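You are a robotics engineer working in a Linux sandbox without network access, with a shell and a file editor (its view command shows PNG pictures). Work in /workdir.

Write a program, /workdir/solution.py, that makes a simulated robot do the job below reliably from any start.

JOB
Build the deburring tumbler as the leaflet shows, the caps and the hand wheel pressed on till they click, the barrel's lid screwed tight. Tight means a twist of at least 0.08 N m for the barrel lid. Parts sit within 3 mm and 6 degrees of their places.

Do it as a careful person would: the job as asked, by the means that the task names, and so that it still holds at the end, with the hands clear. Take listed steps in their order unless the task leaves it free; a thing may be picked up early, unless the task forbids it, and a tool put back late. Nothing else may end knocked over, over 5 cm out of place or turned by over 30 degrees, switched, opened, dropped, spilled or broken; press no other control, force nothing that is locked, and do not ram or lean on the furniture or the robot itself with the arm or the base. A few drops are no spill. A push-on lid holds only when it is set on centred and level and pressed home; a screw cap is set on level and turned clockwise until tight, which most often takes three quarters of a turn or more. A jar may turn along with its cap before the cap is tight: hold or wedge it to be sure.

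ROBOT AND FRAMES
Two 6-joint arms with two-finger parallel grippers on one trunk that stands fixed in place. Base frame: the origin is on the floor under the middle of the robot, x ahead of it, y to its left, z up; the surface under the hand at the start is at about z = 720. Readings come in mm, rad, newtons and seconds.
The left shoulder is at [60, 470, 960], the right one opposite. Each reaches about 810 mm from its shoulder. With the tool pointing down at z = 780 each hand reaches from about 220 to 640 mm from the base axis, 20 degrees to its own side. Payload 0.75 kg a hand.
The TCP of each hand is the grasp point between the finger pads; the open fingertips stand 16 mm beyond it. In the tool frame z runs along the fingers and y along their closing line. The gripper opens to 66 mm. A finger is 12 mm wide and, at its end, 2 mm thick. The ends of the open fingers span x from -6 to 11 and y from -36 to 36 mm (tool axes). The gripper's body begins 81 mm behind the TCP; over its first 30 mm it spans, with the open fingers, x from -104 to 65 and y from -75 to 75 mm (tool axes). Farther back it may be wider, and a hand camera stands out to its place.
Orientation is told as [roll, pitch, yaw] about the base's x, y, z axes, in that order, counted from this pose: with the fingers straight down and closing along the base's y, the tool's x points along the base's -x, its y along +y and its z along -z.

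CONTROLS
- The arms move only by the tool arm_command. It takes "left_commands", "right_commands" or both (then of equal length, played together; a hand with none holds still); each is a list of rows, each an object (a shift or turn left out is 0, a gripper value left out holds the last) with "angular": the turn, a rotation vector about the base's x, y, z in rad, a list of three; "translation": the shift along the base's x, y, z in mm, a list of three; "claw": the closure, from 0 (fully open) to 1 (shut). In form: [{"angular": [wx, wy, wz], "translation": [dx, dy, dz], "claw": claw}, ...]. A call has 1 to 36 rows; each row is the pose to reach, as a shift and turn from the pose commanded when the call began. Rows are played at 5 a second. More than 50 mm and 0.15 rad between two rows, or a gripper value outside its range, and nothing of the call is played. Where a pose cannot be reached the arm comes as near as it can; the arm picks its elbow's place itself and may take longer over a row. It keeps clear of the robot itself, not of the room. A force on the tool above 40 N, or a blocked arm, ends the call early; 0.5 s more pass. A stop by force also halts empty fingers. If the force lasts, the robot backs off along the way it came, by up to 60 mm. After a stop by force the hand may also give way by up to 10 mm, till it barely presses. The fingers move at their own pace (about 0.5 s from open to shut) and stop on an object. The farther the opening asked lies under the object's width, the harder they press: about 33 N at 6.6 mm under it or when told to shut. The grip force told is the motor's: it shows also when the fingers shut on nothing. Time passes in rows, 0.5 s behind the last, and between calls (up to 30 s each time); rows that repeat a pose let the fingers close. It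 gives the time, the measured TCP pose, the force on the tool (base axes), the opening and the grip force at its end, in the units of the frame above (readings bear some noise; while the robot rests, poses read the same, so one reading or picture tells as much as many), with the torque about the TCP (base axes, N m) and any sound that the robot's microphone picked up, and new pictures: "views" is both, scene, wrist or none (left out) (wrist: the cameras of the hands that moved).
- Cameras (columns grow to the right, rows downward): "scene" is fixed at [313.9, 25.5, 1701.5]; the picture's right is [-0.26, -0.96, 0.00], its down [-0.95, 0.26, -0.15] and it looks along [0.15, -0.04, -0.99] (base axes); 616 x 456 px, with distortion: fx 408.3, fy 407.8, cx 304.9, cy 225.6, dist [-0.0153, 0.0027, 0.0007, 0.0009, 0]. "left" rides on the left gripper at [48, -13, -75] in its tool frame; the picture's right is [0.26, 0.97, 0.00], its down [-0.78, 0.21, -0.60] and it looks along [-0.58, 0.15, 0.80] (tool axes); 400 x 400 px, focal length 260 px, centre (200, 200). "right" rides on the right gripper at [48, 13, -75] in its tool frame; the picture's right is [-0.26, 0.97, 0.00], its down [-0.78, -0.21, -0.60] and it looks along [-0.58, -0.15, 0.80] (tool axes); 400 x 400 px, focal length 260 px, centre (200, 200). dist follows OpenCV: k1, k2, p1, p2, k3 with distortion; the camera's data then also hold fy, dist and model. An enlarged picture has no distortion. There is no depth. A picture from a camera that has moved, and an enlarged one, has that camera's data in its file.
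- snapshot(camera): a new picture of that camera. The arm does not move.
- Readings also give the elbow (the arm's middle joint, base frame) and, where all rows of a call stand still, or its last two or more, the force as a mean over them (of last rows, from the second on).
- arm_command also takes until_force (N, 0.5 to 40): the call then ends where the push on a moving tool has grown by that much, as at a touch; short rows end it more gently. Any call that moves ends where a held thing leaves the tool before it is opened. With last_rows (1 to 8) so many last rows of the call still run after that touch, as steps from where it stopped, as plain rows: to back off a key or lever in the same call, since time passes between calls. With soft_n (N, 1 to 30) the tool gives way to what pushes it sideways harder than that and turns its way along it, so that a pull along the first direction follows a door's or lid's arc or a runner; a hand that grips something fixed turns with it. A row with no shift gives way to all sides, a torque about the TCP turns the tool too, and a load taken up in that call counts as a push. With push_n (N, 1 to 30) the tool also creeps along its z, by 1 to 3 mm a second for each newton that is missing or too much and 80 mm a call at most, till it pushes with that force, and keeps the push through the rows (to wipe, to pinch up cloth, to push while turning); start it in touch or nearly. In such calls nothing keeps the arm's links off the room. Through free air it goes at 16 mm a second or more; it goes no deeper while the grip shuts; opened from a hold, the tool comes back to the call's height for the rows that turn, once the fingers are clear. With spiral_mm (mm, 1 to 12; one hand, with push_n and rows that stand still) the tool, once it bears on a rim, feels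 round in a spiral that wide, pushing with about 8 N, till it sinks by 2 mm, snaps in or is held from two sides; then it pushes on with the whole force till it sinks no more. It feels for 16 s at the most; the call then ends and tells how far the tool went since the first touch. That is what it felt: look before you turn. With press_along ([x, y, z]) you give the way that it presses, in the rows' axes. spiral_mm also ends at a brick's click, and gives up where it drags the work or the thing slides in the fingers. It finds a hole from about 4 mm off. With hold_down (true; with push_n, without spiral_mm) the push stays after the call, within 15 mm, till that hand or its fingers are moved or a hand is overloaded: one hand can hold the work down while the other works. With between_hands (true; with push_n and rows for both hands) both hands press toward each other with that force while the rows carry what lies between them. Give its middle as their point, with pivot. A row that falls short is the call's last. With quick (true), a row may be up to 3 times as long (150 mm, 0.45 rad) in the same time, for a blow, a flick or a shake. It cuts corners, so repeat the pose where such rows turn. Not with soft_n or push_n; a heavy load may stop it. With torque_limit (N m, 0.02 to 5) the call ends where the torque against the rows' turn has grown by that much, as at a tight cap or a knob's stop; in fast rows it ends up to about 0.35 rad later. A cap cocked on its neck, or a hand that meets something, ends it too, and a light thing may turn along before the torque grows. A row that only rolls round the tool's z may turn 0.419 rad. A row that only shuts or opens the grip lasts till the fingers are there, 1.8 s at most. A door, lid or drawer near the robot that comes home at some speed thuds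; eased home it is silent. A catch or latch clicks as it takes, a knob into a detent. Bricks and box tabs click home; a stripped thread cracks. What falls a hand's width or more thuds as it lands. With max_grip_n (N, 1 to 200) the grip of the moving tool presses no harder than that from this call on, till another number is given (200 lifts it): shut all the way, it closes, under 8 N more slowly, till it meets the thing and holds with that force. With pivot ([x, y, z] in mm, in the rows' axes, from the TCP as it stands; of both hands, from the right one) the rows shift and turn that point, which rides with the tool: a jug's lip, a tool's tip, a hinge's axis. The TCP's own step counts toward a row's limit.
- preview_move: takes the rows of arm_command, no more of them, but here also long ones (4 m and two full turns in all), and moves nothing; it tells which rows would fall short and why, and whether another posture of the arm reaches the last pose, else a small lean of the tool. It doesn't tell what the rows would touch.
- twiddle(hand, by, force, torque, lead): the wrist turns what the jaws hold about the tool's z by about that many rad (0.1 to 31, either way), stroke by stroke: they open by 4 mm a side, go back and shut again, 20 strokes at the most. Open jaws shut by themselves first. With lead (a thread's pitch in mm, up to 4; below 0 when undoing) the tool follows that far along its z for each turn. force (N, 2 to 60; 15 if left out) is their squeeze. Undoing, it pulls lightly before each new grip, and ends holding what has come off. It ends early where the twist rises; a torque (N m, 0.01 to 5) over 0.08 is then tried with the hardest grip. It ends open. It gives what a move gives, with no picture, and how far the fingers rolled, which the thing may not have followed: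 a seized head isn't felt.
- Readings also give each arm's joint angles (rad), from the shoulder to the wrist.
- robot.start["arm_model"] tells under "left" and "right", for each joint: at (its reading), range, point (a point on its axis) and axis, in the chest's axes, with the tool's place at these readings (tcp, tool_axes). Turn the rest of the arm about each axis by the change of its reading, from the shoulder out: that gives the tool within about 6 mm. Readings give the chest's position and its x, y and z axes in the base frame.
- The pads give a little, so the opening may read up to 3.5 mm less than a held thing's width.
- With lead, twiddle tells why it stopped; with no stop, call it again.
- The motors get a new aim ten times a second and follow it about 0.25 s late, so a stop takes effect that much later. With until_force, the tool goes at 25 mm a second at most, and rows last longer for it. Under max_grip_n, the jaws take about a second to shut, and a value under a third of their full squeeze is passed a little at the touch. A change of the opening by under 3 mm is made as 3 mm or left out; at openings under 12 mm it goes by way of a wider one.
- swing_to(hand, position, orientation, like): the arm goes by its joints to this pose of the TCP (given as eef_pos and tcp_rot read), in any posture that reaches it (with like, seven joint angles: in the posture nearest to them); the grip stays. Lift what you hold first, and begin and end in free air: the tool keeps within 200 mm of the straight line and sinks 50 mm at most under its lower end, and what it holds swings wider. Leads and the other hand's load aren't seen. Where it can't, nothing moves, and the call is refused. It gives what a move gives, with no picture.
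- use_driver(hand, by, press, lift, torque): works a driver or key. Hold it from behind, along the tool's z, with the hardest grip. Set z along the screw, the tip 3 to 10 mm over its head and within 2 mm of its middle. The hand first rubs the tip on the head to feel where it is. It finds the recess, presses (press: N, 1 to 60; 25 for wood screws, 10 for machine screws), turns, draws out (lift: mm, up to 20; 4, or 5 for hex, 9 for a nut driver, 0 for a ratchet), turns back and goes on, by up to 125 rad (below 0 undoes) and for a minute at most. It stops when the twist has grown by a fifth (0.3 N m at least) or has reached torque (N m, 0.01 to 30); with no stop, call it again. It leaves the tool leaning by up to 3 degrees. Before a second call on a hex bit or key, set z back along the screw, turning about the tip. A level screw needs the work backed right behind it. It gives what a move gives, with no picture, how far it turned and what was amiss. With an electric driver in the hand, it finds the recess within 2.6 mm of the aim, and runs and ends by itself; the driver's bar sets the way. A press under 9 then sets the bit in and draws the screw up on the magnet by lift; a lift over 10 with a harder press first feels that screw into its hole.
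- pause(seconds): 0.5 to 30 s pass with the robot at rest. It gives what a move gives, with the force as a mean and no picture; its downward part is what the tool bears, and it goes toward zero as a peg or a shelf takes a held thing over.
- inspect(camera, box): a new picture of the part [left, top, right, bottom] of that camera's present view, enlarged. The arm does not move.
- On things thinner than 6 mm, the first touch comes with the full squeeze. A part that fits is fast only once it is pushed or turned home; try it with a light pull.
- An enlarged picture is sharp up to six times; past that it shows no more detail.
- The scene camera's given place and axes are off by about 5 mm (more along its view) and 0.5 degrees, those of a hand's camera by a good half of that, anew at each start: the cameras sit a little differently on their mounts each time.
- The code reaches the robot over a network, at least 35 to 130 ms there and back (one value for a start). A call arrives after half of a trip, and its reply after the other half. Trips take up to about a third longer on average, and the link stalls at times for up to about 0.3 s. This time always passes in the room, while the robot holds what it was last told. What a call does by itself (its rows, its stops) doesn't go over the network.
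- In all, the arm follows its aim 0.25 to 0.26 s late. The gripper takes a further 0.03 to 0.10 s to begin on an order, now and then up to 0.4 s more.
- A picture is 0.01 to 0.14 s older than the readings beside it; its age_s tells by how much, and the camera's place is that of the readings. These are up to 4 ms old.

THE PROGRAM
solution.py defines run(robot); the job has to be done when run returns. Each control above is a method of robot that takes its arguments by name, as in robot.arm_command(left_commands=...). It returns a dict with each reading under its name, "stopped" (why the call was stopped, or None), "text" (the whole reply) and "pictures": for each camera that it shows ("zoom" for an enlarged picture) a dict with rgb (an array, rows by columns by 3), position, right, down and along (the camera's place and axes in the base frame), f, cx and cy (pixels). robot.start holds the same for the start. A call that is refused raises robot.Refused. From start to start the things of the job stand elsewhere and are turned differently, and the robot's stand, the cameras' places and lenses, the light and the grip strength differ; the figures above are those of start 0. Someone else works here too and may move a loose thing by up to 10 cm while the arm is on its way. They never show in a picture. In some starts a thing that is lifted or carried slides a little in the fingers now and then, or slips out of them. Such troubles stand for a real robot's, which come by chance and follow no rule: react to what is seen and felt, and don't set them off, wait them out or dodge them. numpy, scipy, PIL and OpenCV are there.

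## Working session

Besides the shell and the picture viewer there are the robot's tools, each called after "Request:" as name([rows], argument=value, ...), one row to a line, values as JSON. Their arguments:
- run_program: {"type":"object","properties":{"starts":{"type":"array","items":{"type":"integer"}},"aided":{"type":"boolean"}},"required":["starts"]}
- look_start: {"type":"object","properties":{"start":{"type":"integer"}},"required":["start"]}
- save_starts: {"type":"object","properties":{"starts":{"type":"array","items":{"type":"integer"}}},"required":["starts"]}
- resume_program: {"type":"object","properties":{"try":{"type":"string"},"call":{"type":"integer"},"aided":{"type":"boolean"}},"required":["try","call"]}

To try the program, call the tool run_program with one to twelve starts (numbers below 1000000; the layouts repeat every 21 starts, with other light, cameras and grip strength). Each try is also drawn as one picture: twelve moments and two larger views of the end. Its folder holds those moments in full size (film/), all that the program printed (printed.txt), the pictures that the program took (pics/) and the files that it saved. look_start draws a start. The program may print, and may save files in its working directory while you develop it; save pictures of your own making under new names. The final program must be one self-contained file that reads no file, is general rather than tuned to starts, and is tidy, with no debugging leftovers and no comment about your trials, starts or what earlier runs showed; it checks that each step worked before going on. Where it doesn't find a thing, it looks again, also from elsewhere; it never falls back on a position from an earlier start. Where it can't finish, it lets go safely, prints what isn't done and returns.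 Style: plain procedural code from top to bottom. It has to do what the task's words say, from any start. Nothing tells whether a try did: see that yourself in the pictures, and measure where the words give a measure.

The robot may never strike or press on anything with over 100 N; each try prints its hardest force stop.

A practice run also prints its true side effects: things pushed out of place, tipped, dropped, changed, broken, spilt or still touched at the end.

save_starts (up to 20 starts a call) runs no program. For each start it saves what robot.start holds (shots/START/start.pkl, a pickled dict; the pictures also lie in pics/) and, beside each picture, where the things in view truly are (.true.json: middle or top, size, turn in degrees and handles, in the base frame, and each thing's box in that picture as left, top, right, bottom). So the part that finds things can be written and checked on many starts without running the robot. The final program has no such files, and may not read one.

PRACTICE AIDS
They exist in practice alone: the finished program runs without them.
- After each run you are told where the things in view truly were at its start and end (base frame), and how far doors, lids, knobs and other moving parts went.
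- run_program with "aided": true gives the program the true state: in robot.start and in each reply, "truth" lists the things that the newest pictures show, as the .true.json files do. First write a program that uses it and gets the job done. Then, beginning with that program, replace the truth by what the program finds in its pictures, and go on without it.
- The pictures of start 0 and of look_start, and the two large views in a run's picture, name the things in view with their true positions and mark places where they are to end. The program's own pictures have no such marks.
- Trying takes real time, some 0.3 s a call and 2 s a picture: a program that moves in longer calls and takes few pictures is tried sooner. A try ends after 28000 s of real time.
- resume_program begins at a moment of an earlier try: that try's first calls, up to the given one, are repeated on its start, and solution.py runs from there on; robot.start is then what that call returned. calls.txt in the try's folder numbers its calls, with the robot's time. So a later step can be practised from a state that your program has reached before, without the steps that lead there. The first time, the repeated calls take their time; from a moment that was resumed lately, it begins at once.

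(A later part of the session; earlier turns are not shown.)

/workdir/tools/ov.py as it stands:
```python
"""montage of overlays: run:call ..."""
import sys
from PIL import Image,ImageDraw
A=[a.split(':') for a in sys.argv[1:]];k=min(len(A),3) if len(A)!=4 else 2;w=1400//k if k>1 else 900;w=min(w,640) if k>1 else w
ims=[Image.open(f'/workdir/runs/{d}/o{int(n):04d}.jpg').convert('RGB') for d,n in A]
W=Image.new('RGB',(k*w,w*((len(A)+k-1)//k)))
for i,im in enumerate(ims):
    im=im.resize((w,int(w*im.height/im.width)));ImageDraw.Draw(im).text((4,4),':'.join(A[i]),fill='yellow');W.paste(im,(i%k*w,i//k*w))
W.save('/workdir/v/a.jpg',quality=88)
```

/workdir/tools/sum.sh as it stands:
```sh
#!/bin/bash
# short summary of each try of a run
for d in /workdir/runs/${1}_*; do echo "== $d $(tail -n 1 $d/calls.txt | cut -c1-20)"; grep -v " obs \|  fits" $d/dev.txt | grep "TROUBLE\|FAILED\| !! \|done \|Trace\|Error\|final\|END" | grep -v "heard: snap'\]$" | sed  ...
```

Request:
run_program(starts=[47,200,201,202,203,204], aided=true)

```text
start 47: the program ran to its end; ended at 1541 s after 989 calls; force stops 0; side effects: none; picture: runs/051_start47/film.png
truly, at the start (base frame, mm): chip pan middle [426.0, 12.0, 730.0], turned -134.0 degrees; bearing block middle [562.0, 150.0, 743.0], turned -115.0 degrees; bearing block middle [519.0, 102.0, 743.0], turned -143.0 degrees; bearing block middle [601.0, 116.0, 743.0], turned -137.0 degrees; bearing block middle [541.0, 60.0, 743.0], turned -129.0 degrees; drive roller middle [587.0, -165.0, 740.0], turned 137.0 degrees; idle roller middle [631.0, -192.0, 740.0], turned 137.0 degrees; tumbler barrel middle [658.0, 15.0, 769.0], turned 77.0 degrees; bearing cap middle [244.0, -158.0, 726.0], turned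 -144.0 degrees; bearing cap middle [282.0, -89.0, 726.0], turned -124.0 degrees; bearing cap middle [326.0, -209.0, 726.0], turned -115.0 degrees; bearing cap middle [346.0, -128.0, 726.0], turned -148.0 degrees; hand wheel middle [500.0, -274.0, 729.0], turned 75.0 degrees; barrel lid middle [349.0, -287.0, 727.0], turned 76.0 degrees; tumbler base middle [491.0, -110.0, 730.0], turned -135.0 degrees; roller rest middle [612.0, -174.0, 731.0], turned -133.0 degrees
truly, at the end (base frame, mm): chip pan middle [491.0, -109.0, 740.0], turned -135.0 degrees; bearing block middle [558.0, -74.0, 753.0], turned -135.0 degrees; bearing block middle [527.0, -43.0, 753.0], turned -135.0 degrees; bearing block middle [426.0, -145.0, 753.0], turned -135.0 degrees; drive roller middle [469.0, -101.0, 767.0], turned 135.0 degrees; idle roller middle [507.0, -124.0, 767.0], turned -45.0 degrees; tumbler barrel middle [496.0, -104.0, 797.0], turned -45.0 degrees; bearing cap middle [426.0, -145.0, 773.0], turned -135.0 degrees; bearing cap middle [558.0, -74.0, 773.0], turned 45.0 degrees; bearing cap middle [527.0, -43.0, 773.0], turned -135.0 degrees; hand wheel middle [406.0, -164.0, 767.0], turned 135.0 degrees; barrel lid middle [528.0, -73.0, 797.0], turned 135.0 degrees; leaflet middle [684.0, -344.0, 853.0], turned -134.0 degrees; tumbler base middle [491.0, -110.0, 730.0], turned -135.0 degrees; roller rest middle [613.0, -175.0, 731.0], turned -133.0 degrees
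Trouble: no idle is to be seen
Trouble: no idle is to be seen
Trouble: no idle is to be seen
Trouble: no idle is to be seen
The tumbler is built.

start 200: the program ran to its end; ended at 1038 s after 768 calls; force stops 0; side effects: none; picture: runs/051_start200/film.png
truly, at the start (base frame, mm): chip pan middle [418.0, 5.0, 730.0], turned -124.0 degrees; bearing block middle [480.0, 73.0, 743.0], turned -101.0 degrees; bearing block middle [549.0, 118.0, 743.0], turned -135.0 degrees; bearing block middle [588.0, 93.0, 743.0], turned -111.0 degrees; bearing block middle [524.0, 25.0, 743.0], turned -136.0 degrees; drive roller middle [568.0, -199.0, 740.0], turned 144.0 degrees; idle roller middle [615.0, -220.0, 740.0], turned 144.0 degrees; tumbler barrel middle [642.0, -56.0, 769.0], turned 16.0 degrees; bearing cap middle [337.0, -76.0, 726.0], turned -165.0 degrees; bearing cap middle [269.0, -134.0, 726.0], turned -156.0 degrees; bearing cap middle [406.0, -213.0, 726.0], turned -160.0 degrees; bearing cap middle [312.0, -179.0, 726.0], turned -124.0 degrees; hand wheel middle [353.0, -254.0, 729.0], turned 36.0 degrees; barrel lid middle [439.0, -292.0, 727.0], turned 73.0 degrees; roller rest middle [594.0, -205.0, 731.0], turned -126.0 degrees; leaflet middle [710.0, -328.0, 853.0], turned -135.0 degrees
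truly, at the end (base frame, mm): chip pan middle [490.0, -110.0, 740.0], turned -135.0 degrees; bearing block middle [557.0, -74.0, 753.0], turned -135.0 degrees; bearing block middle [527.0, -44.0, 753.0], turned -135.0 degrees; bearing block middle [456.0, -176.0, 753.0], turned -135.0 degrees; bearing block middle [425.0, -146.0, 753.0], turned -135.0 degrees; drive roller middle [468.0, -103.0, 767.0], turned 135.0 degrees; idle roller middle [507.0, -125.0, 767.0], turned -45.0 degrees; tumbler barrel middle [496.0, -106.0, 797.0], turned 135.0 degrees; bearing cap middle [456.0, -176.0, 773.0], turned -135.0 degrees; bearing cap middle [425.0, -146.0, 773.0], turned 45.0 degrees; bearing cap middle [557.0, -74.0, 773.0], turned -135.0 degrees; bearing cap middle [527.0, -44.0, 773.0], turned -135.0 degrees; hand wheel middle [405.0, -166.0, 767.0], turned 135.0 degrees; barrel lid middle [528.0, -74.0, 798.0], turned 135.0 degrees; roller rest middle [593.0, -205.0, 731.0], turned -126.0 degrees; leaflet middle [710.0, -328.0, 853.0], turned -135.0 degrees
The tumbler is built.

start 201: the program ran to its end; ended at 1045 s after 785 calls; force stops 0; side effects: none; picture: runs/051_start201/film.png
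truly, at the start (base frame, mm): chip pan middle [456.0, 26.0, 730.0], turned -136.0 degrees; bearing block middle [639.0, 121.0, 743.0], turned -109.0 degrees; bearing block middle [520.0, 108.0, 743.0], turned -116.0 degrees; bearing block middle [569.0, -11.0, 743.0], turned -120.0 degrees; bearing block middle [602.0, -37.0, 743.0], turned -127.0 degrees; drive roller middle [554.0, -189.0, 740.0], turned 132.0 degrees; idle roller middle [596.0, -219.0, 740.0], turned 132.0 degrees; tumbler barrel middle [692.0, -47.0, 769.0], turned 76.0 degrees; bearing cap middle [275.0, -171.0, 726.0], turned -164.0 degrees; bearing cap middle [321.0, -104.0, 726.0], turned -148.0 degrees; bearing cap middle [278.0, -244.0, 726.0], turned -167.0 degrees; bearing cap middle [335.0, -158.0, 726.0], turned -140.0 degrees; hand wheel middle [386.0, -227.0, 729.0], turned 66.0 degrees; barrel lid middle [458.0, -339.0, 727.0], turned 57.0 degrees; roller rest middle [579.0, -200.0, 731.0], turned -138.0 degrees; leaflet middle [691.0, -334.0, 853.0], turned -137.0 degrees
truly, at the end (base frame, mm): chip pan middle [490.0, -110.0, 740.0], turned -135.0 degrees; bearing block middle [527.0, -44.0, 753.0], turned -135.0 degrees; bearing block middle [558.0, -74.0, 753.0], turned -135.0 degrees; bearing block middle [456.0, -176.0, 753.0], turned -135.0 degrees; bearing block middle [426.0, -145.0, 753.0], turned -135.0 degrees; drive roller middle [469.0, -102.0, 767.0], turned 135.0 degrees; idle roller middle [507.0, -124.0, 767.0], turned 135.0 degrees; tumbler barrel middle [496.0, -105.0, 797.0], turned -45.0 degrees; bearing cap middle [456.0, -176.0, 773.0], turned -135.0 degrees; bearing cap middle [426.0, -145.0, 773.0], turned -135.0 degrees; bearing cap middle [558.0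, -74.0, 773.0], turned 45.0 degrees; bearing cap middle [527.0, -44.0, 773.0], turned -135.0 degrees; hand wheel middle [405.0, -166.0, 767.0], turned 135.0 degrees; barrel lid middle [527.0, -74.0, 797.0], turned 135.0 degrees; leaflet middle [691.0, -334.0, 853.0], turned -137.0 degrees; roller rest middle [579.0, -201.0, 731.0], turned -138.0 degrees
Trouble: the pan is not where it was
The tumbler is built.

start 202: the program ran to its end; ended at 1212 s after 929 calls; force stops 0; side effects: none; picture: runs/051_start202/film.png
truly, at the start (base frame, mm): chip pan middle [397.0, -32.0, 730.0], turned -144.0 degrees; bearing block middle [571.0, 183.0, 743.0], turned -96.0 degrees; bearing block middle [507.0, 125.0, 743.0], turned -148.0 degrees; bearing block middle [605.0, 127.0, 743.0], turned -120.0 degrees; bearing block middle [567.0, 97.0, 743.0], turned -105.0 degrees; drive roller middle [625.0, -139.0, 740.0], turned 152.0 degrees; idle roller middle [674.0, -152.0, 740.0], turned 152.0 degrees; tumbler barrel middle [667.0, 21.0, 769.0], turned 27.0 degrees; bearing cap middle [238.0, -227.0, 726.0], turned -125.0 degrees; bearing cap middle [307.0, -66.0, 726.0], turned -136.0 degrees; bearing cap middle [272.0, -124.0, 726.0], turned -153.0 degrees; bearing cap middle [342.0, -110.0, 726.0], turned -162.0 degrees; hand wheel middle [352.0, -267.0, 729.0], turned 38.0 degrees; barrel lid middle [473.0, -331.0, 727.0], turned 66.0 degrees; tumbler base middle [491.0, -110.0, 730.0], turned -135.0 degrees; leaflet middle [710.0, -328.0, 853.0], turned -135.0 degrees
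truly, at the end (base frame, mm): chip pan middle [491.0, -108.0, 740.0], turned -135.0 degrees; bearing block middle [527.0, -44.0, 753.0], turned -135.0 degrees; bearing block middle [557.0, -74.0, 753.0], turned -135.0 degrees; bearing block middle [425.0, -145.0, 753.0], turned -135.0 degrees; bearing block middle [456.0, -176.0, 753.0], turned -135.0 degrees; drive roller middle [468.0, -103.0, 767.0], turned 135.0 degrees; idle roller middle [506.0, -125.0, 767.0], turned -45.0 degrees; tumbler barrel middle [495.0, -105.0, 797.0], turned 135.0 degrees; bearing cap middle [558.0, -74.0, 773.0], turned -135.0 degrees; bearing cap middle [425.0, -145.0, 773.0], turned -135.0 degrees; bearing cap middle [456.0, -176.0, 773.0], turned 45.0 degrees; bearing cap middle [527.0, -44.0, 773.0], turned -135.0 degrees; hand wheel middle [405.0, -166.0, 767.0], turned 135.0 degrees; barrel lid middle [527.0, -74.0, 797.0], turned 135.0 degrees; leaflet middle [710.0, -328.0, 853.0], turned -135.0 degrees; tumbler base middle [491.0, -110.0, 730.0], turned -135.0 degrees
Trouble: the cap 3 does not go into its place
Trouble: the cap 3 is not where it was
The tumbler is built.

start 203: the program ran to its end; ended at 989 s after 744 calls; force stops 0; side effects: none; picture: runs/051_start203/film.png
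truly, at the start (base frame, mm): chip pan middle [439.0, 1.0, 730.0], turned -129.0 degrees; bearing block middle [672.0, 88.0, 743.0], turned -160.0 degrees; bearing block middle [484.0, 90.0, 743.0], turned -134.0 degrees; bearing block middle [573.0, 155.0, 743.0], turned -111.0 degrees; bearing block middle [559.0, 90.0, 743.0], turned -162.0 degrees; drive roller middle [538.0, -209.0, 740.0], turned 141.0 degrees; idle roller middle [584.0, -232.0, 740.0], turned 141.0 degrees; tumbler barrel middle [622.0, -43.0, 769.0], turned 39.0 degrees; bearing cap middle [236.0, -149.0, 726.0], turned -137.0 degrees; bearing cap middle [321.0, -86.0, 726.0], turned -105.0 degrees; bearing cap middle [320.0, -194.0, 726.0], turned -144.0 degrees; bearing cap middle [372.0, -167.0, 726.0], turned -158.0 degrees; hand wheel middle [377.0, -254.0, 729.0], turned 35.0 degrees; barrel lid middle [439.0, -348.0, 727.0], turned 54.0 degrees; leaflet middle [696.0, -328.0, 853.0], turned -133.0 degrees; roller rest middle [564.0, -216.0, 731.0], turned -129.0 degrees
truly, at the end (base frame, mm): chip pan middle [490.0, -110.0, 740.0], turned -135.0 degrees; bearing block middle [558.0, -74.0, 753.0], turned -135.0 degrees; bearing block middle [527.0, -44.0, 753.0], turned -135.0 degrees; bearing block middle [456.0, -176.0, 753.0], turned -135.0 degrees; bearing block middle [425.0, -146.0, 753.0], turned -135.0 degrees; drive roller middle [469.0, -102.0, 767.0], turned 135.0 degrees; idle roller middle [507.0, -124.0, 767.0], turned -45.0 degrees; tumbler barrel middle [494.0, -107.0, 797.0], turned -45.0 degrees; bearing cap middle [425.0, -146.0, 773.0], turned 45.0 degrees; bearing cap middle [456.0, -176.0, 773.0], turned -135.0 degrees; bearing cap middle [527.0,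 -44.0, 773.0], turned -135.0 degrees; bearing cap middle [558.0, -74.0, 773.0], turned -135.0 degrees; hand wheel middle [405.0, -165.0, 767.0], turned 135.0 degrees; barrel lid middle [526.0, -75.0, 797.0], turned 135.0 degrees; roller rest middle [565.0, -216.0, 731.0], turned -129.0 degrees; leaflet middle [696.0, -328.0, 853.0], turned -133.0 degrees
The tumbler is built.

start 204: the program ran to its end; ended at 1075 s after 784 calls; force stops 0; side effects: none; picture: runs/051_start204/film.png
truly, at the start (base frame, mm): chip pan middle [448.0, 50.0, 730.0], turned -133.0 degrees; bearing block middle [658.0, 114.0, 743.0], turned -159.0 degrees; bearing block middle [516.0, 139.0, 743.0], turned -152.0 degrees; bearing block middle [555.0, 107.0, 743.0], turned -126.0 degrees; bearing block middle [619.0, 1.0, 743.0], turned -169.0 degrees; drive roller middle [620.0, -142.0, 740.0], turned 150.0 degrees; idle roller middle [668.0, -158.0, 740.0], turned 150.0 degrees; tumbler barrel middle [677.0, 37.0, 769.0], turned 36.0 degrees; bearing cap middle [263.0, -153.0, 726.0], turned -122.0 degrees; bearing cap middle [297.0, -108.0, 726.0], turned -104.0 degrees; bearing cap middle [284.0, -255.0, 726.0], turned -166.0 degrees; bearing cap middle [388.0, -74.0, 726.0], turned -145.0 degrees; hand wheel middle [383.0, -236.0, 729.0], turned 75.0 degrees; barrel lid middle [539.0, -292.0, 727.0], turned 20.0 degrees; leaflet middle [710.0, -328.0, 853.0], turned -135.0 degrees; tumbler base middle [491.0, -110.0, 730.0], turned -135.0 degrees
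truly, at the end (base frame, mm): chip pan middle [490.0, -110.0, 740.0], turned -135.0 degrees; bearing block middle [425.0, -146.0, 753.0], turned -135.0 degrees; bearing block middle [527.0, -44.0, 753.0], turned -135.0 degrees; bearing block middle [455.0, -176.0, 753.0], turned -135.0 degrees; bearing block middle [557.0, -74.0, 753.0], turned -135.0 degrees; drive roller middle [468.0, -103.0, 767.0], turned 135.0 degrees; idle roller middle [506.0, -125.0, 767.0], turned -45.0 degrees; tumbler barrel middle [495.0, -106.0, 797.0], turned 135.0 degrees; bearing cap middle [455.0, -176.0, 773.0], turned 45.0 degrees; bearing cap middle [425.0, -146.0, 773.0], turned -135.0 degrees; bearing cap middle [527.0, -44.0, 773.0], turned 45.0 degrees; bearing cap middle [558.0, -74.0, 773.0], turned -135.0 degrees; hand wheel middle [405.0, -166.0, 767.0], turned 135.0 degrees; barrel lid middle [527.0, -74.0, 797.0], turned 135.0 degrees; leaflet middle [710.0, -328.0, 853.0], turned -135.0 degrees; tumbler base middle [491.0, -110.0, 730.0], turned -135.0 degrees
Trouble: the cap 2 is not between the fingers
The tumbler is built.
```

```bash
cd /workdir; W=150 tools/sum.sh 051 20; grep -h "long shaft" runs/051_*/dev.txt | tr '\n' ' '; echo; grep -n "idle" runs/051_start47/dev.txt | cut -c1-150 | awk 'NR<=60' | grep -v survey | head -50
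```

```text
== /workdir/runs/051_start200 768 1037.9 s arm_com
[376] FIT FAILED cap 3
[395] FIT FAILED cap 3
[542] done wheel [100.4 -21.2  47. ] yaw 135.0 tilt 90 
[586] done barrel [-5.7  0.  77. ] yaw -45.0 tilt 90 
[754] final height 85.31921163490306 True
[758] done lid [-51.6   0.7  78. ] yaw 135.0 tilt 90 
[768] END 66.245518263
== /workdir/runs/051_start201 785 1044.9 s arm_com
[65] TROUBLE the pan is not where it was
[564] done wheel [ 99.7 -21.9  47. ] yaw 135.0 tilt 90 
[607] done barrel [-3.5 -0.7 77. ] yaw 135.0 tilt 90 
[771] final height 85.4075676683225 True
[775] done lid [-50.9   0.   77. ] yaw 135.0 tilt 90 
[785] END 71.903598044
== /workdir/runs/051_start202 929 1212.2 s arm_com
[128] FIT FAILED block 1
[444] FIT FAILED cap 3
[459] FIT FAILED cap 3
[475] FIT FAILED cap 3
[477] TROUBLE the cap 3 does not go into its place
[503] TROUBLE the cap 3 is not where it was
[694] done wheel [ 99.7 -21.9  47. ] yaw 135.0 tilt 90 
[739] done barrel [-6.4  0.7 77. ] yaw -45.0 tilt 90 
[915] final height 85.49636536713018 True
[919] done lid [-50.9   0.   77. ] yaw 135.0 tilt 90 
[929] END 72.295930463
== /workdir/runs/051_start203 744 989.3 s arm_comm
[525] done wheel [ 99.  -21.2  47. ] yaw 135.0 tilt 90 
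[568] done barrel [-7.1  0.  78. ] yaw 135.0 tilt 90 
[729] final height 85.29640181296408 True
[734] done lid [-49.5   0.   77. ] yaw 135.0 tilt 90 
[744] END 65.0664464
== /workdir/runs/051_start204 784 1075.4 s arm_com
[340] TROUBLE the cap 2 is not between the fingers
[567] done wheel [ 99.7 -20.5  47. ] yaw 135.0 tilt 90 
[615] done barrel [-5.7  0.  77. ] yaw -45.0 tilt 90 
[769] final height 85.34496740573553 True
[774] done lid [-50.9   0.   77. ] yaw 135.0 tilt 90 
[784] END 71.538304519
== /workdir/runs/051_start47 989 1541.0 s arm_com
[347] TROUBLE no idle is to be seen
[396] TROUBLE no idle is to be seen
[442] TROUBLE no idle is to be seen
[488] TROUBLE no idle is to be seen
[741] done wheel [ 99.7 -21.9  47. ] yaw 135.0 tilt 90 
[787] done barrel [-5.7  0.  77. ] yaw 135.0 tilt 90 
[972] final height 85.74418620149753 True
[979] done lid [-52.3   0.   77. ] yaw 135.0 tilt 90 
[989] END 255.015366593
[60] long shaft scene 2.0 [63] long shaft scene 2.0 [89] long shaft scene 2.0 [55] long shaft scene 2.0 [56] long shaft scene 2.0 [56] long shaft scene 2.0 [100] long shaft scene -1.0 [102] long shaft right -1.37 
11:[18] idle [-158.36 -101.75   20.  ] 3214 0.43468146482044856
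12:[19] idle [-348.77   -4.04   20.  ] 1854 0.2439020161496098
13:[20] idle [ 99.6  114.15  20.  ] 1599 0.20233614704883202
14:[21] idle [-233.41  -78.06   20.  ] 1533 0.2446163292252626
15:[22] idle [-230.54 -129.05   20.  ] 1465 0.2301896357612518
16:[23] idle [206.54  12.97  20.  ] 1179 0.23572677169429285
63:[74] idle [-139.47  285.98   20.05] 25825 0.2773711509154968
64:[74] idle [-424.87  243.57   20.01] 24736 0.11813609317515508
65:[74] idle [-336.19   83.39   19.99] 2605 0.10738982815557538
69:[77] idle [-48.28 161.02  20.03] 3416 0.7230780106419361
70:[80] idle [-399.4   264.42   20.02] 22176 0.24111101291710135
71:[80] idle [-404.17   37.33   19.97] 16833 -0.0142842244721163
72:[80] idle [-223.99  285.46   20.04] 12323 0.38183619547218595
73:[80] idle [-83.86 156.08  20.03] 1252 0.3266145085476463
75:[89] track idle 2 0.54 [np.float64(0.5), np.float64(0.48), np.float64(0.47), np.float64(0.48), np.float64(0.45), np.float64(0.46), np.float64(0.44)
77:[93] track idle 2 0.55 [np.float64(0.16), np.float64(0.21), np.float64(0.19), np.float64(0.21), np.float64(0.27), np.float64(0.37), np.float64(0.34
80:[99] track idle 3 0.72 [np.float64(0.16), np.float64(0.06), np.float64(0.2), np.float64(0.1), np.float64(0.16), np.float64(0.19), np.float64(0.15),
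253:[347] checkpoint 06idle_347
254:[347] TROUBLE no idle is to be seen
269:[363] idle [-349.04   -4.03   19.92] 1862 0.25853071920555193
270:[365] idle [-126.88  273.7    20.14] 27085 0.1291621351737677
271:[365] idle [-424.36  243.01   20.05] 22887 0.19053639329940583
272:[365] idle [-336.64   84.42   19.97] 2607 0.0755859002595107
273:[368] idle [-46.41 158.34  20.09] 3380 0.7841507612406735
274:[371] idle [-400.39  262.67   20.07] 22487 0.2546887212236937
275:[371] idle [-405.17   35.14   19.93] 17076 -0.05505794137052688
276:[371] idle [-222.53  287.56   20.13] 14559 0.29820245328364825
277:[371] idle [-83.2  157.44  20.08] 1350 0.5340441453924628
280:[382] track idle 3 1.09 [np.float64(0.54), np.float64(0.54), np.float64(0.52), np.float64(0.41), np.float64(0.35), np.float64(0.58), np.float64(0.
282:[386] track idle 2 0.54 [np.float64(0.45), np.float64(0.56), np.float64(0.56), np.float64(0.48), np.float64(0.55), np.float64(0.57), np.float64(0.
284:[390] track idle 2 0.55 [np.float64(0.18), np.float64(0.17), np.float64(0.29), np.float64(0.21), np.float64(0.17), np.float64(0.42), np.float64(0.
287:[396] track idle 3 1.14 [np.float64(0.45), np.float64(0.31), np.float64(0.48), np.float64(0.27), np.float64(0.46), np.float64(0.45), np.float64(0.
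289:[396] checkpoint 06idle_396
290:[396] TROUBLE no idle is to be seen
305:[409] idle [-348.63   -4.14   19.9 ] 1861 0.17074351859293202
306:[411] idle [-127.59  278.09   20.17] 25513 0.16261536212684743
307:[411] idle [-426.63  245.85   20.06] 23913 0.11563782106069334
308:[411] idle [-337.86   86.26   19.97] 2615 0.09278058454876735
309:[414] idle [-48.64 159.    20.1 ] 3424 0.8431481440493727
310:[417] idle [-401.97  263.78   20.08] 23489 0.2677376059884784
311:[417] idle [-448.17   25.87   19.89] 17243 0.20363504487085632
312:[417] idle [-227.37  284.33   20.14] 15310 0.3883942412165228
313:[417] idle [-81.65 157.08  20.09] 1398 0.3197026347067918
316:[428] track idle 3 1.13 [np.float64(0.48), np.float64(0.45), np.float64(0.42), np.float64(0.47), np.float64(0.49), np.float64(0.54), np.float64(0.
318:[432] track idle 2 0.55 [np.float64(0.51), np.float64(0.53), np.float64(0.54), np.float64(0.51), np.float64(0.55), np.float64(0.54), np.float64(0.
320:[436] track idle 2 0.55 [np.float64(0.22), np.float64(0.17), np.float64(0.19), np.float64(0.2), np.float64(0.19), np.float64(0.18), np.float64(0.3
323:[442] track idle 3 1.15 [np.float64(0.46), np.float64(0.39), np.float64(0.51), np.float64(0.53), np.float64(0.34), np.float64(0.3), np.float64(0.5
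325:[442] checkpoint 06idle_442
326:[442] TROUBLE no idle is to be seen
341:[455] idle [-348.22   -4.13   19.89] 1865 0.2254779958036675
```

```bash
cd /workdir && awk '/^\[4[2-9][0-9]\]|^\[50[0-9]\]/' runs/051_start202/dev.txt | grep -v "obs scene\|in place" | cut -c1-150 | head -75
```

```text
[423]   obs right 259 cap 3 0.86 [-0.06 -0.31 -0.11  0.01  0.    0.13] sd [0.7  0.54 0.64 0.26 0.26 0.78]
[426]   obs right 259 cap 3 0.77 [ 0.14  0.05  0.6   0.18 -0.67  0.04] sd [0.63 0.28 0.59 0.44 0.72 0.41]
[426] hold cap 3 True [ 1.01  0.01  0.08  0.02 -0.62 -0.04]
[428]   obs right 259 cap 3 0.76 [-0.12  0.07  0.41 -0.83  0.78 -0.24] sd [0.53 0.29 0.45 0.69 0.76 0.47]
[428] hold cap 3 True [ 0.91  0.04 -0.34  0.05  0.54 -0.09]
[430]   obs right 259 base 0.93 [-0.39 -0.27  0.02 -0.03  0.04  0.03] sd [0.96 0.93 0.81 0.26 0.26 0.31]
[430]   obs right 259 cap 3 0.76 [ 0.01 -0.02 -0.1  -0.32  0.26 -0.07] sd [0.52 0.28 0.44 0.62 0.67 0.47]
[430] hold cap 3 True [ 0.95  0.04 -0.24  0.08  0.95 -0.14]
[432] hover [ 1.24 -2.86 14.91]
[433] guide [ 0.  -3.  11.3] (0, 0, 0) -> [-0.4  -3.38 13.86] [ 6.44 -0.59  3.3 ]
[436] poise [ 0.69 -3.3   9.81]
[437] guide [0.  1.8 9.8] (0, 0, 0) -> [1.24 1.26 9.23] [-17.03  -1.61  -5.2 ]
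[442] poise [-1.03  1.3  11.85]
[443] guide [0, np.float64(1.8), 7.3] (0, 0, 0) -> [ 0.02  1.27 10.16] [ 1.98 -0.13 -3.  ]
[444] guide [0, np.float64(1.8), 5.5] (0, 0, 0) -> [-1.55  1.74  9.28] [ 7.22 -0.94  4.5 ]
[444] FIT FAILED cap 3
[448]   obs right 259 cap 3 0.75 [ 0.01 -0.   -0.08 -0.28  0.22 -0.06] sd [0.95 0.82 0.8  3.46 3.52 1.29]
[448] hold cap 3 True [ 0.97  0.06 -0.17  0.12  1.31 -0.18]
[450]   obs right 259 base 0.93 [-0.57 -0.22 -0.04 -0.03  0.07  0.01] sd [0.94 0.89 0.8  0.26 0.26 0.31]
[450]   obs right 259 cap 3 0.77 [-0.01 -0.02  0.01 -0.01 -0.05  0.01] sd [0.6  0.33 0.47 0.64 0.75 0.53]
[450] hold cap 3 True [ 0.99  0.05 -0.19  0.15  1.28 -0.2 ]
[451] hover [ 1.2  -2.66 15.49]
[452] guide [ 0.  -3.  11.3] (0, 0, 0) -> [ 1.36 -2.72 11.09] [7.85 0.27 1.9 ]
[453] poise [-0.51 -2.88  9.98]
[454] guide [0.  1.8 9.8] (0, 0, 0) -> [0.73 0.37 7.9 ] [ 5.81 -1.66  0.  ]
[457] poise [0.14 1.87 8.94]
[458] guide [0, np.float64(1.8), 7.3] (0, 0, 0) -> [-2.43  0.95 10.71] [-13.64  -1.02  -4.6 ]
[459] guide [0, np.float64(1.8), 5.5] (0, 0, 0) -> [-1.55  2.49  9.42] [11.03 -0.35  3.3 ]
[459] FIT FAILED cap 3
[463]   obs right 259 cap 3 0.76 [-0.   -0.01 -0.01 -0.1   0.02 -0.01] sd [0.98 0.82 0.8  3.44 3.54 1.32]
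[463] hold cap 3 True [ 1.    0.05 -0.18  0.2   1.37 -0.23]
[465]   obs right 259 base 0.94 [-0.39 -0.18 -0.04 -0.02  0.05  0.02] sd [0.93 0.89 0.8  0.26 0.26 0.31]
[465]   obs right 259 cap 3 0.78 [-0.   -0.    0.02  0.04 -0.09  0.02] sd [0.62 0.33 0.46 0.63 0.74 0.56]
[465] hold cap 3 True [ 1.    0.05 -0.19  0.24  1.27 -0.25]
[466] hover [ 0.88 -2.51 15.25]
[467] guide [ 0.  -3.  11.3] (0, 0, 0) -> [ 0.51 -2.56 11.93] [7.63 0.62 3.1 ]
[469] poise [ 0.23 -2.87  9.52]
[470] guide [0.  1.8 9.8] (0, 0, 0) -> [0.84 0.37 8.01] [10.53  0.57  1.1 ]
[473] poise [0.18 1.16 8.73]
[474] guide [0, np.float64(1.8), 7.3] (0, 0, 0) -> [-2.61  1.96 11.69] [-16.89  -1.46  -4.2 ]
[475] guide [0, np.float64(1.8), 5.5] (0, 0, 0) -> [-1.37  1.53  9.22] [ 9.97 -0.28  4.  ]
[475] FIT FAILED cap 3
[477] TROUBLE the cap 3 does not go into its place
[482]   obs right 259 cap 3 0.79 [-0.04 -0.04 -0.02 -0.35  0.35  0.01] sd [0.92 0.86 0.84 3.57 3.62 0.6 ]
[482] hold cap 3 True [ 1.06  0.04 -0.2   0.25  1.77 -0.24]
[484]   obs right 259 cap 3 0.87 [ 0.1   0.04 -0.25  0.48 -1.68  0.12] sd [0.67 0.2  0.54 0.54 0.89 0.57]
[484] hold cap 3 True [ 1.05  0.05  0.07  0.25  0.02 -0.37]
[491]   obs right 259 cap 3 0.88 [ 0.4   1.42 -0.1   0.01  0.02 -0.2 ] sd [1.06 1.07 0.73 0.26 0.26 0.28]
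[501] survey [('barrel', '[-217.38   31.91   -0.01   -0.08    0.08 -110.6 ]'), ('wheel', '[ 209.54   12.1     0.01    0.01    0.   -127.81]'), ('lid',
[501] checkpoint 08cap_501
[501] ==== take cap 3 right False 30 3.2 [ 103.91 -105.65   -0.06    0.01   -0.    -27.51]
[503]   obs right 259 cap 3 0.02 [-0.  0. -0. -0.  0.  0.] sd [0.84 0.87 0.73 0.26 0.26 0.68]
[503] TROUBLE the cap 3 is not where it was
```

```bash
cd /workdir && awk '/^\[3[5-9][0-9]\]|^\[4[01][0-9]\]/' runs/051_start200/dev.txt | grep -v "obs scene\|in place" | cut -c1-150 | head -62;  awk '/^\[3[34][0-9]\]/' runs/051_start204/dev.txt | grep -v "obs scene\|in place" | cut -c1-150 | head -8
```

```text
[350]   obs right 259 cap 3 0.94 [ 0.9  -1.66 -0.25 -0.04  0.01 -0.39] sd [0.85 0.98 0.79 0.26 0.26 0.64]
[357]   obs right 259 cap 3 0.79 [ 0.45  0.26  0.45 -0.02  0.02 -0.07] sd [0.75 0.78 0.72 0.26 0.26 0.85]
[360]   obs right 259 cap 3 0.8 [-0.16 -0.33  0.09 -1.    0.75 -0.06] sd [0.42 0.56 0.61 0.65 0.54 0.41]
[360] hold cap 3 True [-1.33 -0.06 -1.   -0.02  0.7   0.06]
[362]   obs right 259 cap 3 0.81 [-0.17 -0.14  0.1   0.03  0.03 -0.08] sd [0.54 0.31 0.47 0.55 0.6  0.45]
[362] hold cap 3 True [-1.16 -0.06 -1.18 -0.03  0.72  0.14]
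[364]   obs right 259 base 0.99 [ 0.2  -0.18 -0.12 -0.01 -0.    0.05] sd [0.95 0.91 0.81 0.26 0.26 0.31]
[364]   obs right 259 cap 3 0.79 [-0.14 -0.09  0.11  0.01  0.02 -0.06] sd [0.52 0.29 0.42 0.55 0.6  0.46]
[364] hold cap 3 True [-1.04 -0.05 -1.34 -0.03  0.74  0.2 ]
[366] hover [-0.23 -3.08 16.26]
[367] guide [ 0.  -3.  11.3] (0, 0, 0) -> [-0.64 -4.17 10.66] [14.42  0.31  1.1 ]
[368] poise [-0.37 -3.33  9.96]
[369] guide [0.  1.8 9.8] (0, 0, 0) -> [-0.21 -0.78  9.46] [7.64 0.02 1.6 ]
[374] poise [0.38 0.79 9.35]
[375] guide [0, np.float64(1.8), 7.3] (0, 0, 0) -> [-1.12  0.18  8.96] [-9.26  0.05 -5.7 ]
[376] guide [0, np.float64(1.8), 5.5] (0, 0, 0) -> [-2.26  1.63  9.13] [11.88 -0.82  3.8 ]
[376] FIT FAILED cap 3
[380]   obs right 259 cap 3 0.77 [-0.16 -0.08  0.12 -0.07  0.06 -0.08] sd [0.86 0.77 0.8  3.49 3.47 1.31]
[380] hold cap 3 True [-0.93 -0.03 -1.52 -0.    0.84  0.25]
[382]   obs right 259 base 0.99 [ 0.21 -0.09  0.04 -0.01 -0.02  0.05] sd [0.93 0.89 0.81 0.26 0.26 0.31]
[382]   obs right 259 cap 3 0.77 [-0.09 -0.05  0.06 -0.03  0.02 -0.06] sd [0.58 0.31 0.46 0.58 0.66 0.51]
[382] hold cap 3 True [-0.86 -0.02 -1.62  0.02  0.89  0.29]
[383] hover [-0.23 -3.61 15.22]
[384] guide [ 0.  -3.  11.3] (0, 0, 0) -> [ 2.23 -3.05  8.11] [-5.09 -1.42  2.  ]
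[387] poise [ 0.76 -2.89  8.72]
[388] guide [0.  1.8 9.8] (0, 0, 0) -> [ 0.45 -0.06  8.63] [15.56  0.17  1.7 ]
[393] poise [1.06 0.49 8.92]
[394] guide [0, np.float64(1.8), 7.3] (0, 0, 0) -> [-1.87  0.21  9.58] [-6.79  0.13 -4.1 ]
[395] guide [0, np.float64(1.8), 5.5] (0, 0, 0) -> [-2.3   1.8   9.28] [ 4.95 -1.83  4.  ]
[395] FIT FAILED cap 3
[399]   obs right 259 cap 3 0.75 [-0.05 -0.02  0.04 -0.08  0.08 -0.08] sd [0.87 0.76 0.8  3.49 3.48 1.31]
[399] hold cap 3 True [-0.84 -0.01 -1.67  0.03  1.02  0.34]
[401]   obs right 259 base 0.91 [-0.08 -0.26 -0.15 -0.02  0.02  0.07] sd [0.94 0.9  0.81 0.26 0.26 0.32]
[401]   obs right 259 cap 3 0.78 [-0.03 -0.02  0.03  0.02 -0.03 -0.04] sd [0.58 0.33 0.47 0.59 0.68 0.53]
[401] hold cap 3 True [-0.81 -0.01 -1.72  0.05  1.    0.38]
[403] hover [ 0.1  -3.49 16.49]
[404] guide [ 0.  -3.  11.3] (0, 0, 0) -> [ 0.34 -3.91 10.69] [ 6.51 -0.13  2.1 ]
[405] poise [ 0.38 -3.11  9.17]
[406] guide [0.  1.8 9.8] (0, 0, 0) -> [0.53 0.1  8.99] [-15.7   -2.14  -4.2 ]
[409] poise [0.16 0.99 9.18]
[410] guide [0, np.float64(1.8), 7.3] (0, 0, 0) -> [-3.18  0.44  9.49] [-8.06 -0.15 -4.4 ]
[411] guide [0, np.float64(1.8), 5.5] (0, 0, 0) -> [0.08 0.34 5.41] [12.8  -0.48  2.3 ]
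[412] guide [0, np.float64(1.0), 3] (0, 0, 0) -> [-0.99  0.28  1.82] [-7.78 -0.01  3.8 ]
[413] guide [0.  0.  3.5] (0, 0, 0) -> [0.27 0.21 1.9 ] [-3.96  0.84 -0.3 ]
[418] poise [-0.2  -0.08  3.5 ]
[419] guide [0, 0, -1.3] [0, 0, -3] -> [-0.31 -0.03  1.51] [11.31 -0.55 11.1 ]
[332]   obs right 259 base 0.97 [-0.26 -0.46 -0.39 -0.06  0.12 -0.03] sd [0.86 0.91 0.71 0.26 0.26 0.28]
[332]   obs right 259 idle 0.77 [ 0.69 -0.5  -0.03 -0.45  0.44 -0.07] sd [0.5  0.49 0.49 0.43 0.43 0.22]
[332] done idle TRUE idle roller [-2.1 20.5 47. ] yaw 135.0 tilt 90 base [491.0, -110.0, 730.0] -135.0
[332] checkpoint 07cap_332
[332] ==== take cap 2 right False 30 2.3 [249.58 -44.49  -0.03   0.01   0.01 -30.72]
[334]   obs right 259 cap 2 0.93 [-0.09  0.24  0.63  0.01  0.1   0.17] sd [0.92 0.99 0.79 0.28 0.28 0.66]
[339]   obs right 259 cap 2 0.14 [-0.  0.  0.  0.  0.  0.] sd [0.77 0.54 0.66 0.27 0.27 0.89]
[340] TROUBLE the cap 2 is not between the fingers
```

```bash
cd /workdir && cat src/f_motion.py src/d_arms.py; python3 tools/ov.py 051_start202:491 051_start202:503 051_start204:334 051_start204:339 051_start202:450 051_start200:382
```

```text
# ---------------------------------------------------------------- moving
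# A joint moves only when its aim leads it by its friction's worth, so each aim is set ahead by that much.

STIFFNESS = np.array([72.0, 195.0, 175.0, 40.0, 42.0, 20.0])


def slack(arm, joints):
    """The middle and the half width of the range of leads under which each joint stands still."""
    tool, axes, points = chain(arm, joints)
    wrist, tip = np.cross(axes, points[4] - points)[:, 2], np.cross(axes, tool[:3, 3] - points)[:, 2]
    sag = (wrist * [0, 23.0, 21.1, 0, 0, 0] + tip * [0, 17.6, 7.9, 43.7, 18.8, 0]) * 1e-6
    return sag, np.array([2.7, 2.75, 10.3, 2.2, 2.7, 1.9]) * 1e-3 + abs(sag) * [0, 0.57, -0.53, 0, 0, 0]


def at_rest(arm, joints):
    """The aim under which the joints stay, pressing on nothing."""
    return joints + slack(arm, joints)[0]


def joints_for(hand, target, near=None):
    """The readings at which the hand truly is at the target."""
    arm = S.arms[hand]
    flange = target @ inverse(S.things[hand].local)
    near = (arm.joints if near is None else near) + arm.offsets
    joints = posture(arm, flange, near, 603.0, -0.02)
    if joints is None:
        raise Trouble(f"the {hand} arm cannot reach {np.round(target[:3, 3])}")
    return refine(arm, flange, joints, near[3]) - arm.offsets


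def cut_short(hand, reply):
    return reply["stopped"] or (hand + " hand out of reach" in reply["text"] and "out of reach")


def command(aims, claw=None, **options):
    """Plays a list of joint aims for each hand that is given."""
    for hand, path in aims.items():
        start = forward(S.arms[hand], S.arms[hand].aim)
        steps = [difference(forward(S.arms[hand], joints), start) for joints in path]
        options[hand + "_commands"] = [dict(translation=step[:3].tolist(), angular=step[3:].tolist(),
                                            **({} if claw is None else {"claw": claw})) for step in steps]
    reply = take_readings(S.robot.arm_command(**options))
    for hand, path in aims.items():
        arm = S.arms[hand]
        arm.aim = path[-1]
        if cut_short(hand, reply):
            arm.aim, arm.wish, arm.bias, arm.in_step = at_rest(arm, arm.joints), arm.joints, np.zeros(6), False
    return reply


def take_aim(hand):
    """Makes the commanded pose known again, in free air."""
    arm = S.arms[hand]
    if not arm.in_step:
        arm.aim = at_rest(arm, arm.joints)
        aim = forward(arm, arm.aim)
        take_readings(S.robot.swing_to(hand=hand, position=aim[:3, 3].tolist(), like=S.readings[hand + "_joint angles"],
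                                       orientation=Rotation.from_matrix(aim[:3, :3] @ FLIP).as_euler("xyz").tolist()))
        arm.in_step = True


def lead(hand, path, start):
    """The aims under which the joints follow a path."""
    arm = S.arms[hand]
    centre, band = slack(arm, start)
    share, aims = np.clip((arm.aim - arm.bias - start - centre) / band, -1, 1), []
    for last, joints in zip([start, *path], path):
        centre, band = slack(arm, joints)
        share = np.clip(share + (joints - last) / 0.0012, -1, 1)
        aims.append(joints + centre + share * band)
    return aims


def paced(hand, path, pace):
    """Points along a joint path, one for each row, that start and stop gently."""
    poses = [forward(S.arms[hand], joints) for joints in path]
    steps = np.array([difference(b, a) for a, b in zip(poses, poses[1:])])
    rows = np.r_[0, np.cumsum(np.max([np.linalg.norm(steps[:, :3], axis=1) / pace,
                                      np.linalg.norm(steps[:, 3:], axis=1) / min(0.1, pace / 150),
                                      abs(np.diff(path, axis=0)).max(1) / 0.15], axis=0) + 1e-6)]
    count = int(np.ceil(rows[-1])) + 2
    speed = np.minimum(1.0, np.minimum(np.arange(count) + 1, count - np.arange(count)) / 3)
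    marks = np.cumsum(speed) / speed.sum() * rows[-1]
    return np.array([np.interp(marks, rows, column) for column in np.transpose(path)]).T


def divided(arm, aims):
    """The aims, with more between those that lie too far apart for one row."""
    result = [arm.aim]
    for aim in aims:
        step = difference(forward(arm, aim), forward(arm, result[-1]))
        result += list(np.linspace(result[-1], aim, int(max(norm(step[:3]) / 45, norm(step[3:]) / 0.13)) + 2)[1:])
    return result[1:]


def follow(hand, path, pace=30.0, claw=None, bias=np.zeros(6)):
    """Moves along a joint path, at about pace mm a row.  The bias is a further lead, which makes a force."""
    arm = S.arms[hand]
    aims = lead(hand, paced(hand, path, pace), path[0])
    aims = divided(arm, aims + np.linspace(arm.bias, bias, 4)[np.minimum(np.arange(len(aims)) + 1, 3)])
    arm.wish, arm.bias = path[-1], bias
    for part in np.array_split(aims, (len(aims) + 35) // 36):
        reason = cut_short(hand, command({hand: part}, claw))
        if reason:
            raise Trouble(f"the {hand} arm did not get there: {reason}")


def straight(hand, start, targets):
    """A joint path that takes the tool along lines from one pose to the next."""
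    path = [start]
    for target in targets:
        now = forward(S.arms[hand], path[-1] + S.arms[hand].offsets) @ S.things[hand].local
        step = difference(target, now)
        count = int(max(norm(step[:3]) / 20, norm(step[3:]) / 0.08)) + 1
        for share in np.arange(1, count + 1) / count:
            path.append(joints_for(hand, nudged(now, step * share), path[-1]))
    return path


def move(hand, target, pace=15.0, claw=None):
    follow(hand, straight(hand, S.arms[hand].joints, [target]), pace, claw)


def bias_for(arm, force, point):
    """The lead that makes the hand push with a force (N) at a point."""
    return jacobian(arm, arm.joints + arm.offsets, point)[:3].T @ force / 1000 / STIFFNESS


def press(hand, targets, force, point, pace=1.5):
    """Goes through poses while pushing."""
    follow(hand, straight(hand, S.arms[hand].wish, targets), pace, bias=bias_for(S.arms[hand], force, point))


def relax(hand):
    """Stops pressing, and stays."""
    arm = S.arms[hand]
    rest = at_rest(arm, arm.joints)
    command({hand: np.linspace(arm.aim, rest, int(abs(rest - arm.aim).sum() / 0.06) + 3)[1:]})
    arm.wish, arm.bias = arm.joints, np.zeros(6)


def trim(hand, target, tolerance=(1.0, 1.0, 1.5), tries=5):
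    """Corrects the hand's pose in small steps, each time moving only the joints that are off."""
    arm = S.arms[hand]
    extra = np.zeros(6)
    for _ in range(tries):
        miss = difference(target, place(hand))
        if np.all(abs(miss[:3]) < tolerance) and norm(miss[3:]) < 0.7 * DEG:
            return
        before, (centre, band) = arm.joints, slack(arm, arm.joints)
        slope = jacobian(arm, arm.joints) / np.r_[np.broadcast_to(tolerance, 3), [0.6 * DEG] * 3][:, None]
        wanted, chosen = miss / np.r_[np.broadcast_to(tolerance, 3), [0.6 * DEG] * 3], np.ones(6, bool)
        for _ in range(6):
            step = np.zeros(6)
            step[chosen] = np.linalg.solve(slope[:, chosen].T @ slope[:, chosen] + 400 * np.eye(chosen.sum()),
                                           slope[:, chosen].T @ wanted)
            least = np.where(chosen, abs(step), 1).argmin()
            if abs(step[least]) > 0.002 or chosen.sum() == 1:
                break
            chosen[least] = False
        command({hand: [before + step + centre + np.sign(step) * (band + extra)]})
        arm.wish = arm.joints
        extra = np.where(chosen & (abs(arm.joints - before) < 0.3 * abs(step)), extra + 0.002, 0)


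def set_claw(hand, width):
    command({hand: [S.arms[hand].aim]}, float(np.clip(1 - width / 66, 0, 1)))


def shut(hand, width, force=200):
    """Shuts the fingers on something that is about so wide."""
    command({hand: [S.arms[hand].aim]}, 1.0, max_grip_n=force)
    if S.arms[hand].width > width + 2.5:
        command({hand: [S.arms[hand].aim] * 4}, 1.0)
    if not width - 6 < S.arms[hand].width < width + 2.5:
        raise Trouble(f"the {hand} fingers stopped at {S.arms[hand].width} mm, not at about {width}")

# ---------------------------------------------------------------- the arms' geometry

JOINTS = [0, 1, 3, 4, 5, 6]
FLIP = np.diag([-1.0, 1.0, -1.0])


def chain(arm, joints):
    """The tool's pose, and each joint's axis and a point on it."""
    motion, axes, points = np.eye(4), np.empty((6, 3)), np.empty((6, 3))
    for i in range(6):
        axes[i], points[i] = motion[:3, :3] @ arm.axes[i], apply(motion, arm.points[i])
        rotation = turn(arm.axes[i] * joints[i])
        motion = motion @ pose(arm.points[i] - rotation @ arm.points[i], rotation)
    return motion @ arm.tool, axes, points


def forward(arm, joints):
    return chain(arm, joints)[0]


def jacobian(arm, joints, pivot=None):
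    tool, axes, points = chain(arm, joints)
    return np.vstack([np.cross(axes, (tool[:3, 3] if pivot is None else pivot) - points).T, axes.T])


def make_arm(model, chest):
    at = np.array(model["at"])[JOINTS]
    axes = Rotation.from_matrix(np.array(model["tool_axes"]).T).as_matrix()
    arm = SimpleNamespace(axes=unit(np.array(model["axis"])[JOINTS]) @ chest[:3, :3].T,
                          points=apply(chest, np.array(model["point"])[JOINTS]), tool=chest @ pose(model["tcp"], axes),
                          limits=np.array(model["range"])[JOINTS], joints=at, offsets=np.zeros(6),
                          aim=at, wish=at, bias=np.zeros(6), in_step=False)
    arm.tool, arm.axes, arm.points = chain(arm, -at)
    arm.shoulder = arm.points[1]
    arm.upper, arm.lower = arm.points[2] - arm.points[1], arm.points[4] - arm.points[2]
    arm.wrist = apply(inverse(arm.tool), arm.points[4])
    return arm


def refine(arm, target, joints, roll=None):
    """The joints near the given ones that bring the tool to the target.

    Where the wrist is nearly straight, the forearm stays near the given roll and the tool's axes give way.
    """
    weights = np.array([1, 1, 1, 30, 30, 30])
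    keep = np.diag([0, 0, 0, 0 if roll is None else 3.0, 0, 0])
    for _ in range(12):
        slope = jacobian(arm, joints) * weights[:, None]
        miss = difference(target, forward(arm, joints)) * weights
        step = np.linalg.solve(slope.T @ slope + keep + 0.1 * np.eye(6), slope.T @ miss + keep @ ((roll or 0) - joints))
        joints = joints + step * min(1.0, 0.4 / (abs(step).max() + 1e-9))
        if abs(step).max() < 2e-5:
            break
    return joints


def posture(arm, target, near, reach, margin):
    """Joints that bring the tool to the target with the elbow up, or None."""
    way = apply(target, arm.wrist) - arm.shoulder
    span, flat, upper, lower = norm(way), norm(way[:2]), norm(arm.upper), norm(arm.lower)
    if not 200 < span < min(reach, upper + lower):
        return None
    rise = np.arctan2(way[2], flat) + np.arccos((upper ** 2 + span ** 2 - lower ** 2) / (2 * upper * span))
    fall = np.arctan2(way[2] - upper * np.sin(rise), flat - upper * np.cos(rise))
    ahead = np.cross(arm.axes[1], Z)
    second = np.arctan2(arm.upper[2], arm.upper @ ahead) - rise
    third = wrap(np.arctan2(arm.lower[2], arm.lower @ ahead) - fall - second)
    joints = np.array([wrap(heading(way) - heading(ahead)) * arm.axes[0, 2], second, third, 0, 0, 0])
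    tool, axes, _ = chain(arm, joints)
    frame = np.c_[axes[3], axes[4], np.cross(axes[3], axes[4])]
    m = frame.T @ target[:3, :3] @ tool[:3, :3].T @ frame
    roll, bend, spin = np.arctan2(m[1, 0], -m[2, 0]), np.arccos(np.clip(m[0, 0], -1, 1)), np.arctan2(m[0, 1], m[0, 2])
    if abs(wrap(roll - near[3])) > np.pi / 2:
        roll, bend, spin = wrap(roll + np.pi), -bend, wrap(spin + np.pi)
    joints[3:] = roll, bend, spin
    if np.any(joints - arm.offsets < arm.limits[:, 0] + margin) or np.any(joints - arm.offsets > arm.limits[:, 1] - margin):
        return None
    return joints


def aimed(azimuth, tilt, spin=0.0):
    """The tool's axes: fingers down, swung outward by tilt, facing along azimuth, spun about the fingers."""
    return turn(Z * azimuth) @ turn(-Y * tilt) @ FLIP @ turn(Z * spin)


def bearing(hand, point):
    return heading(point - S.arms[hand].shoulder)
```

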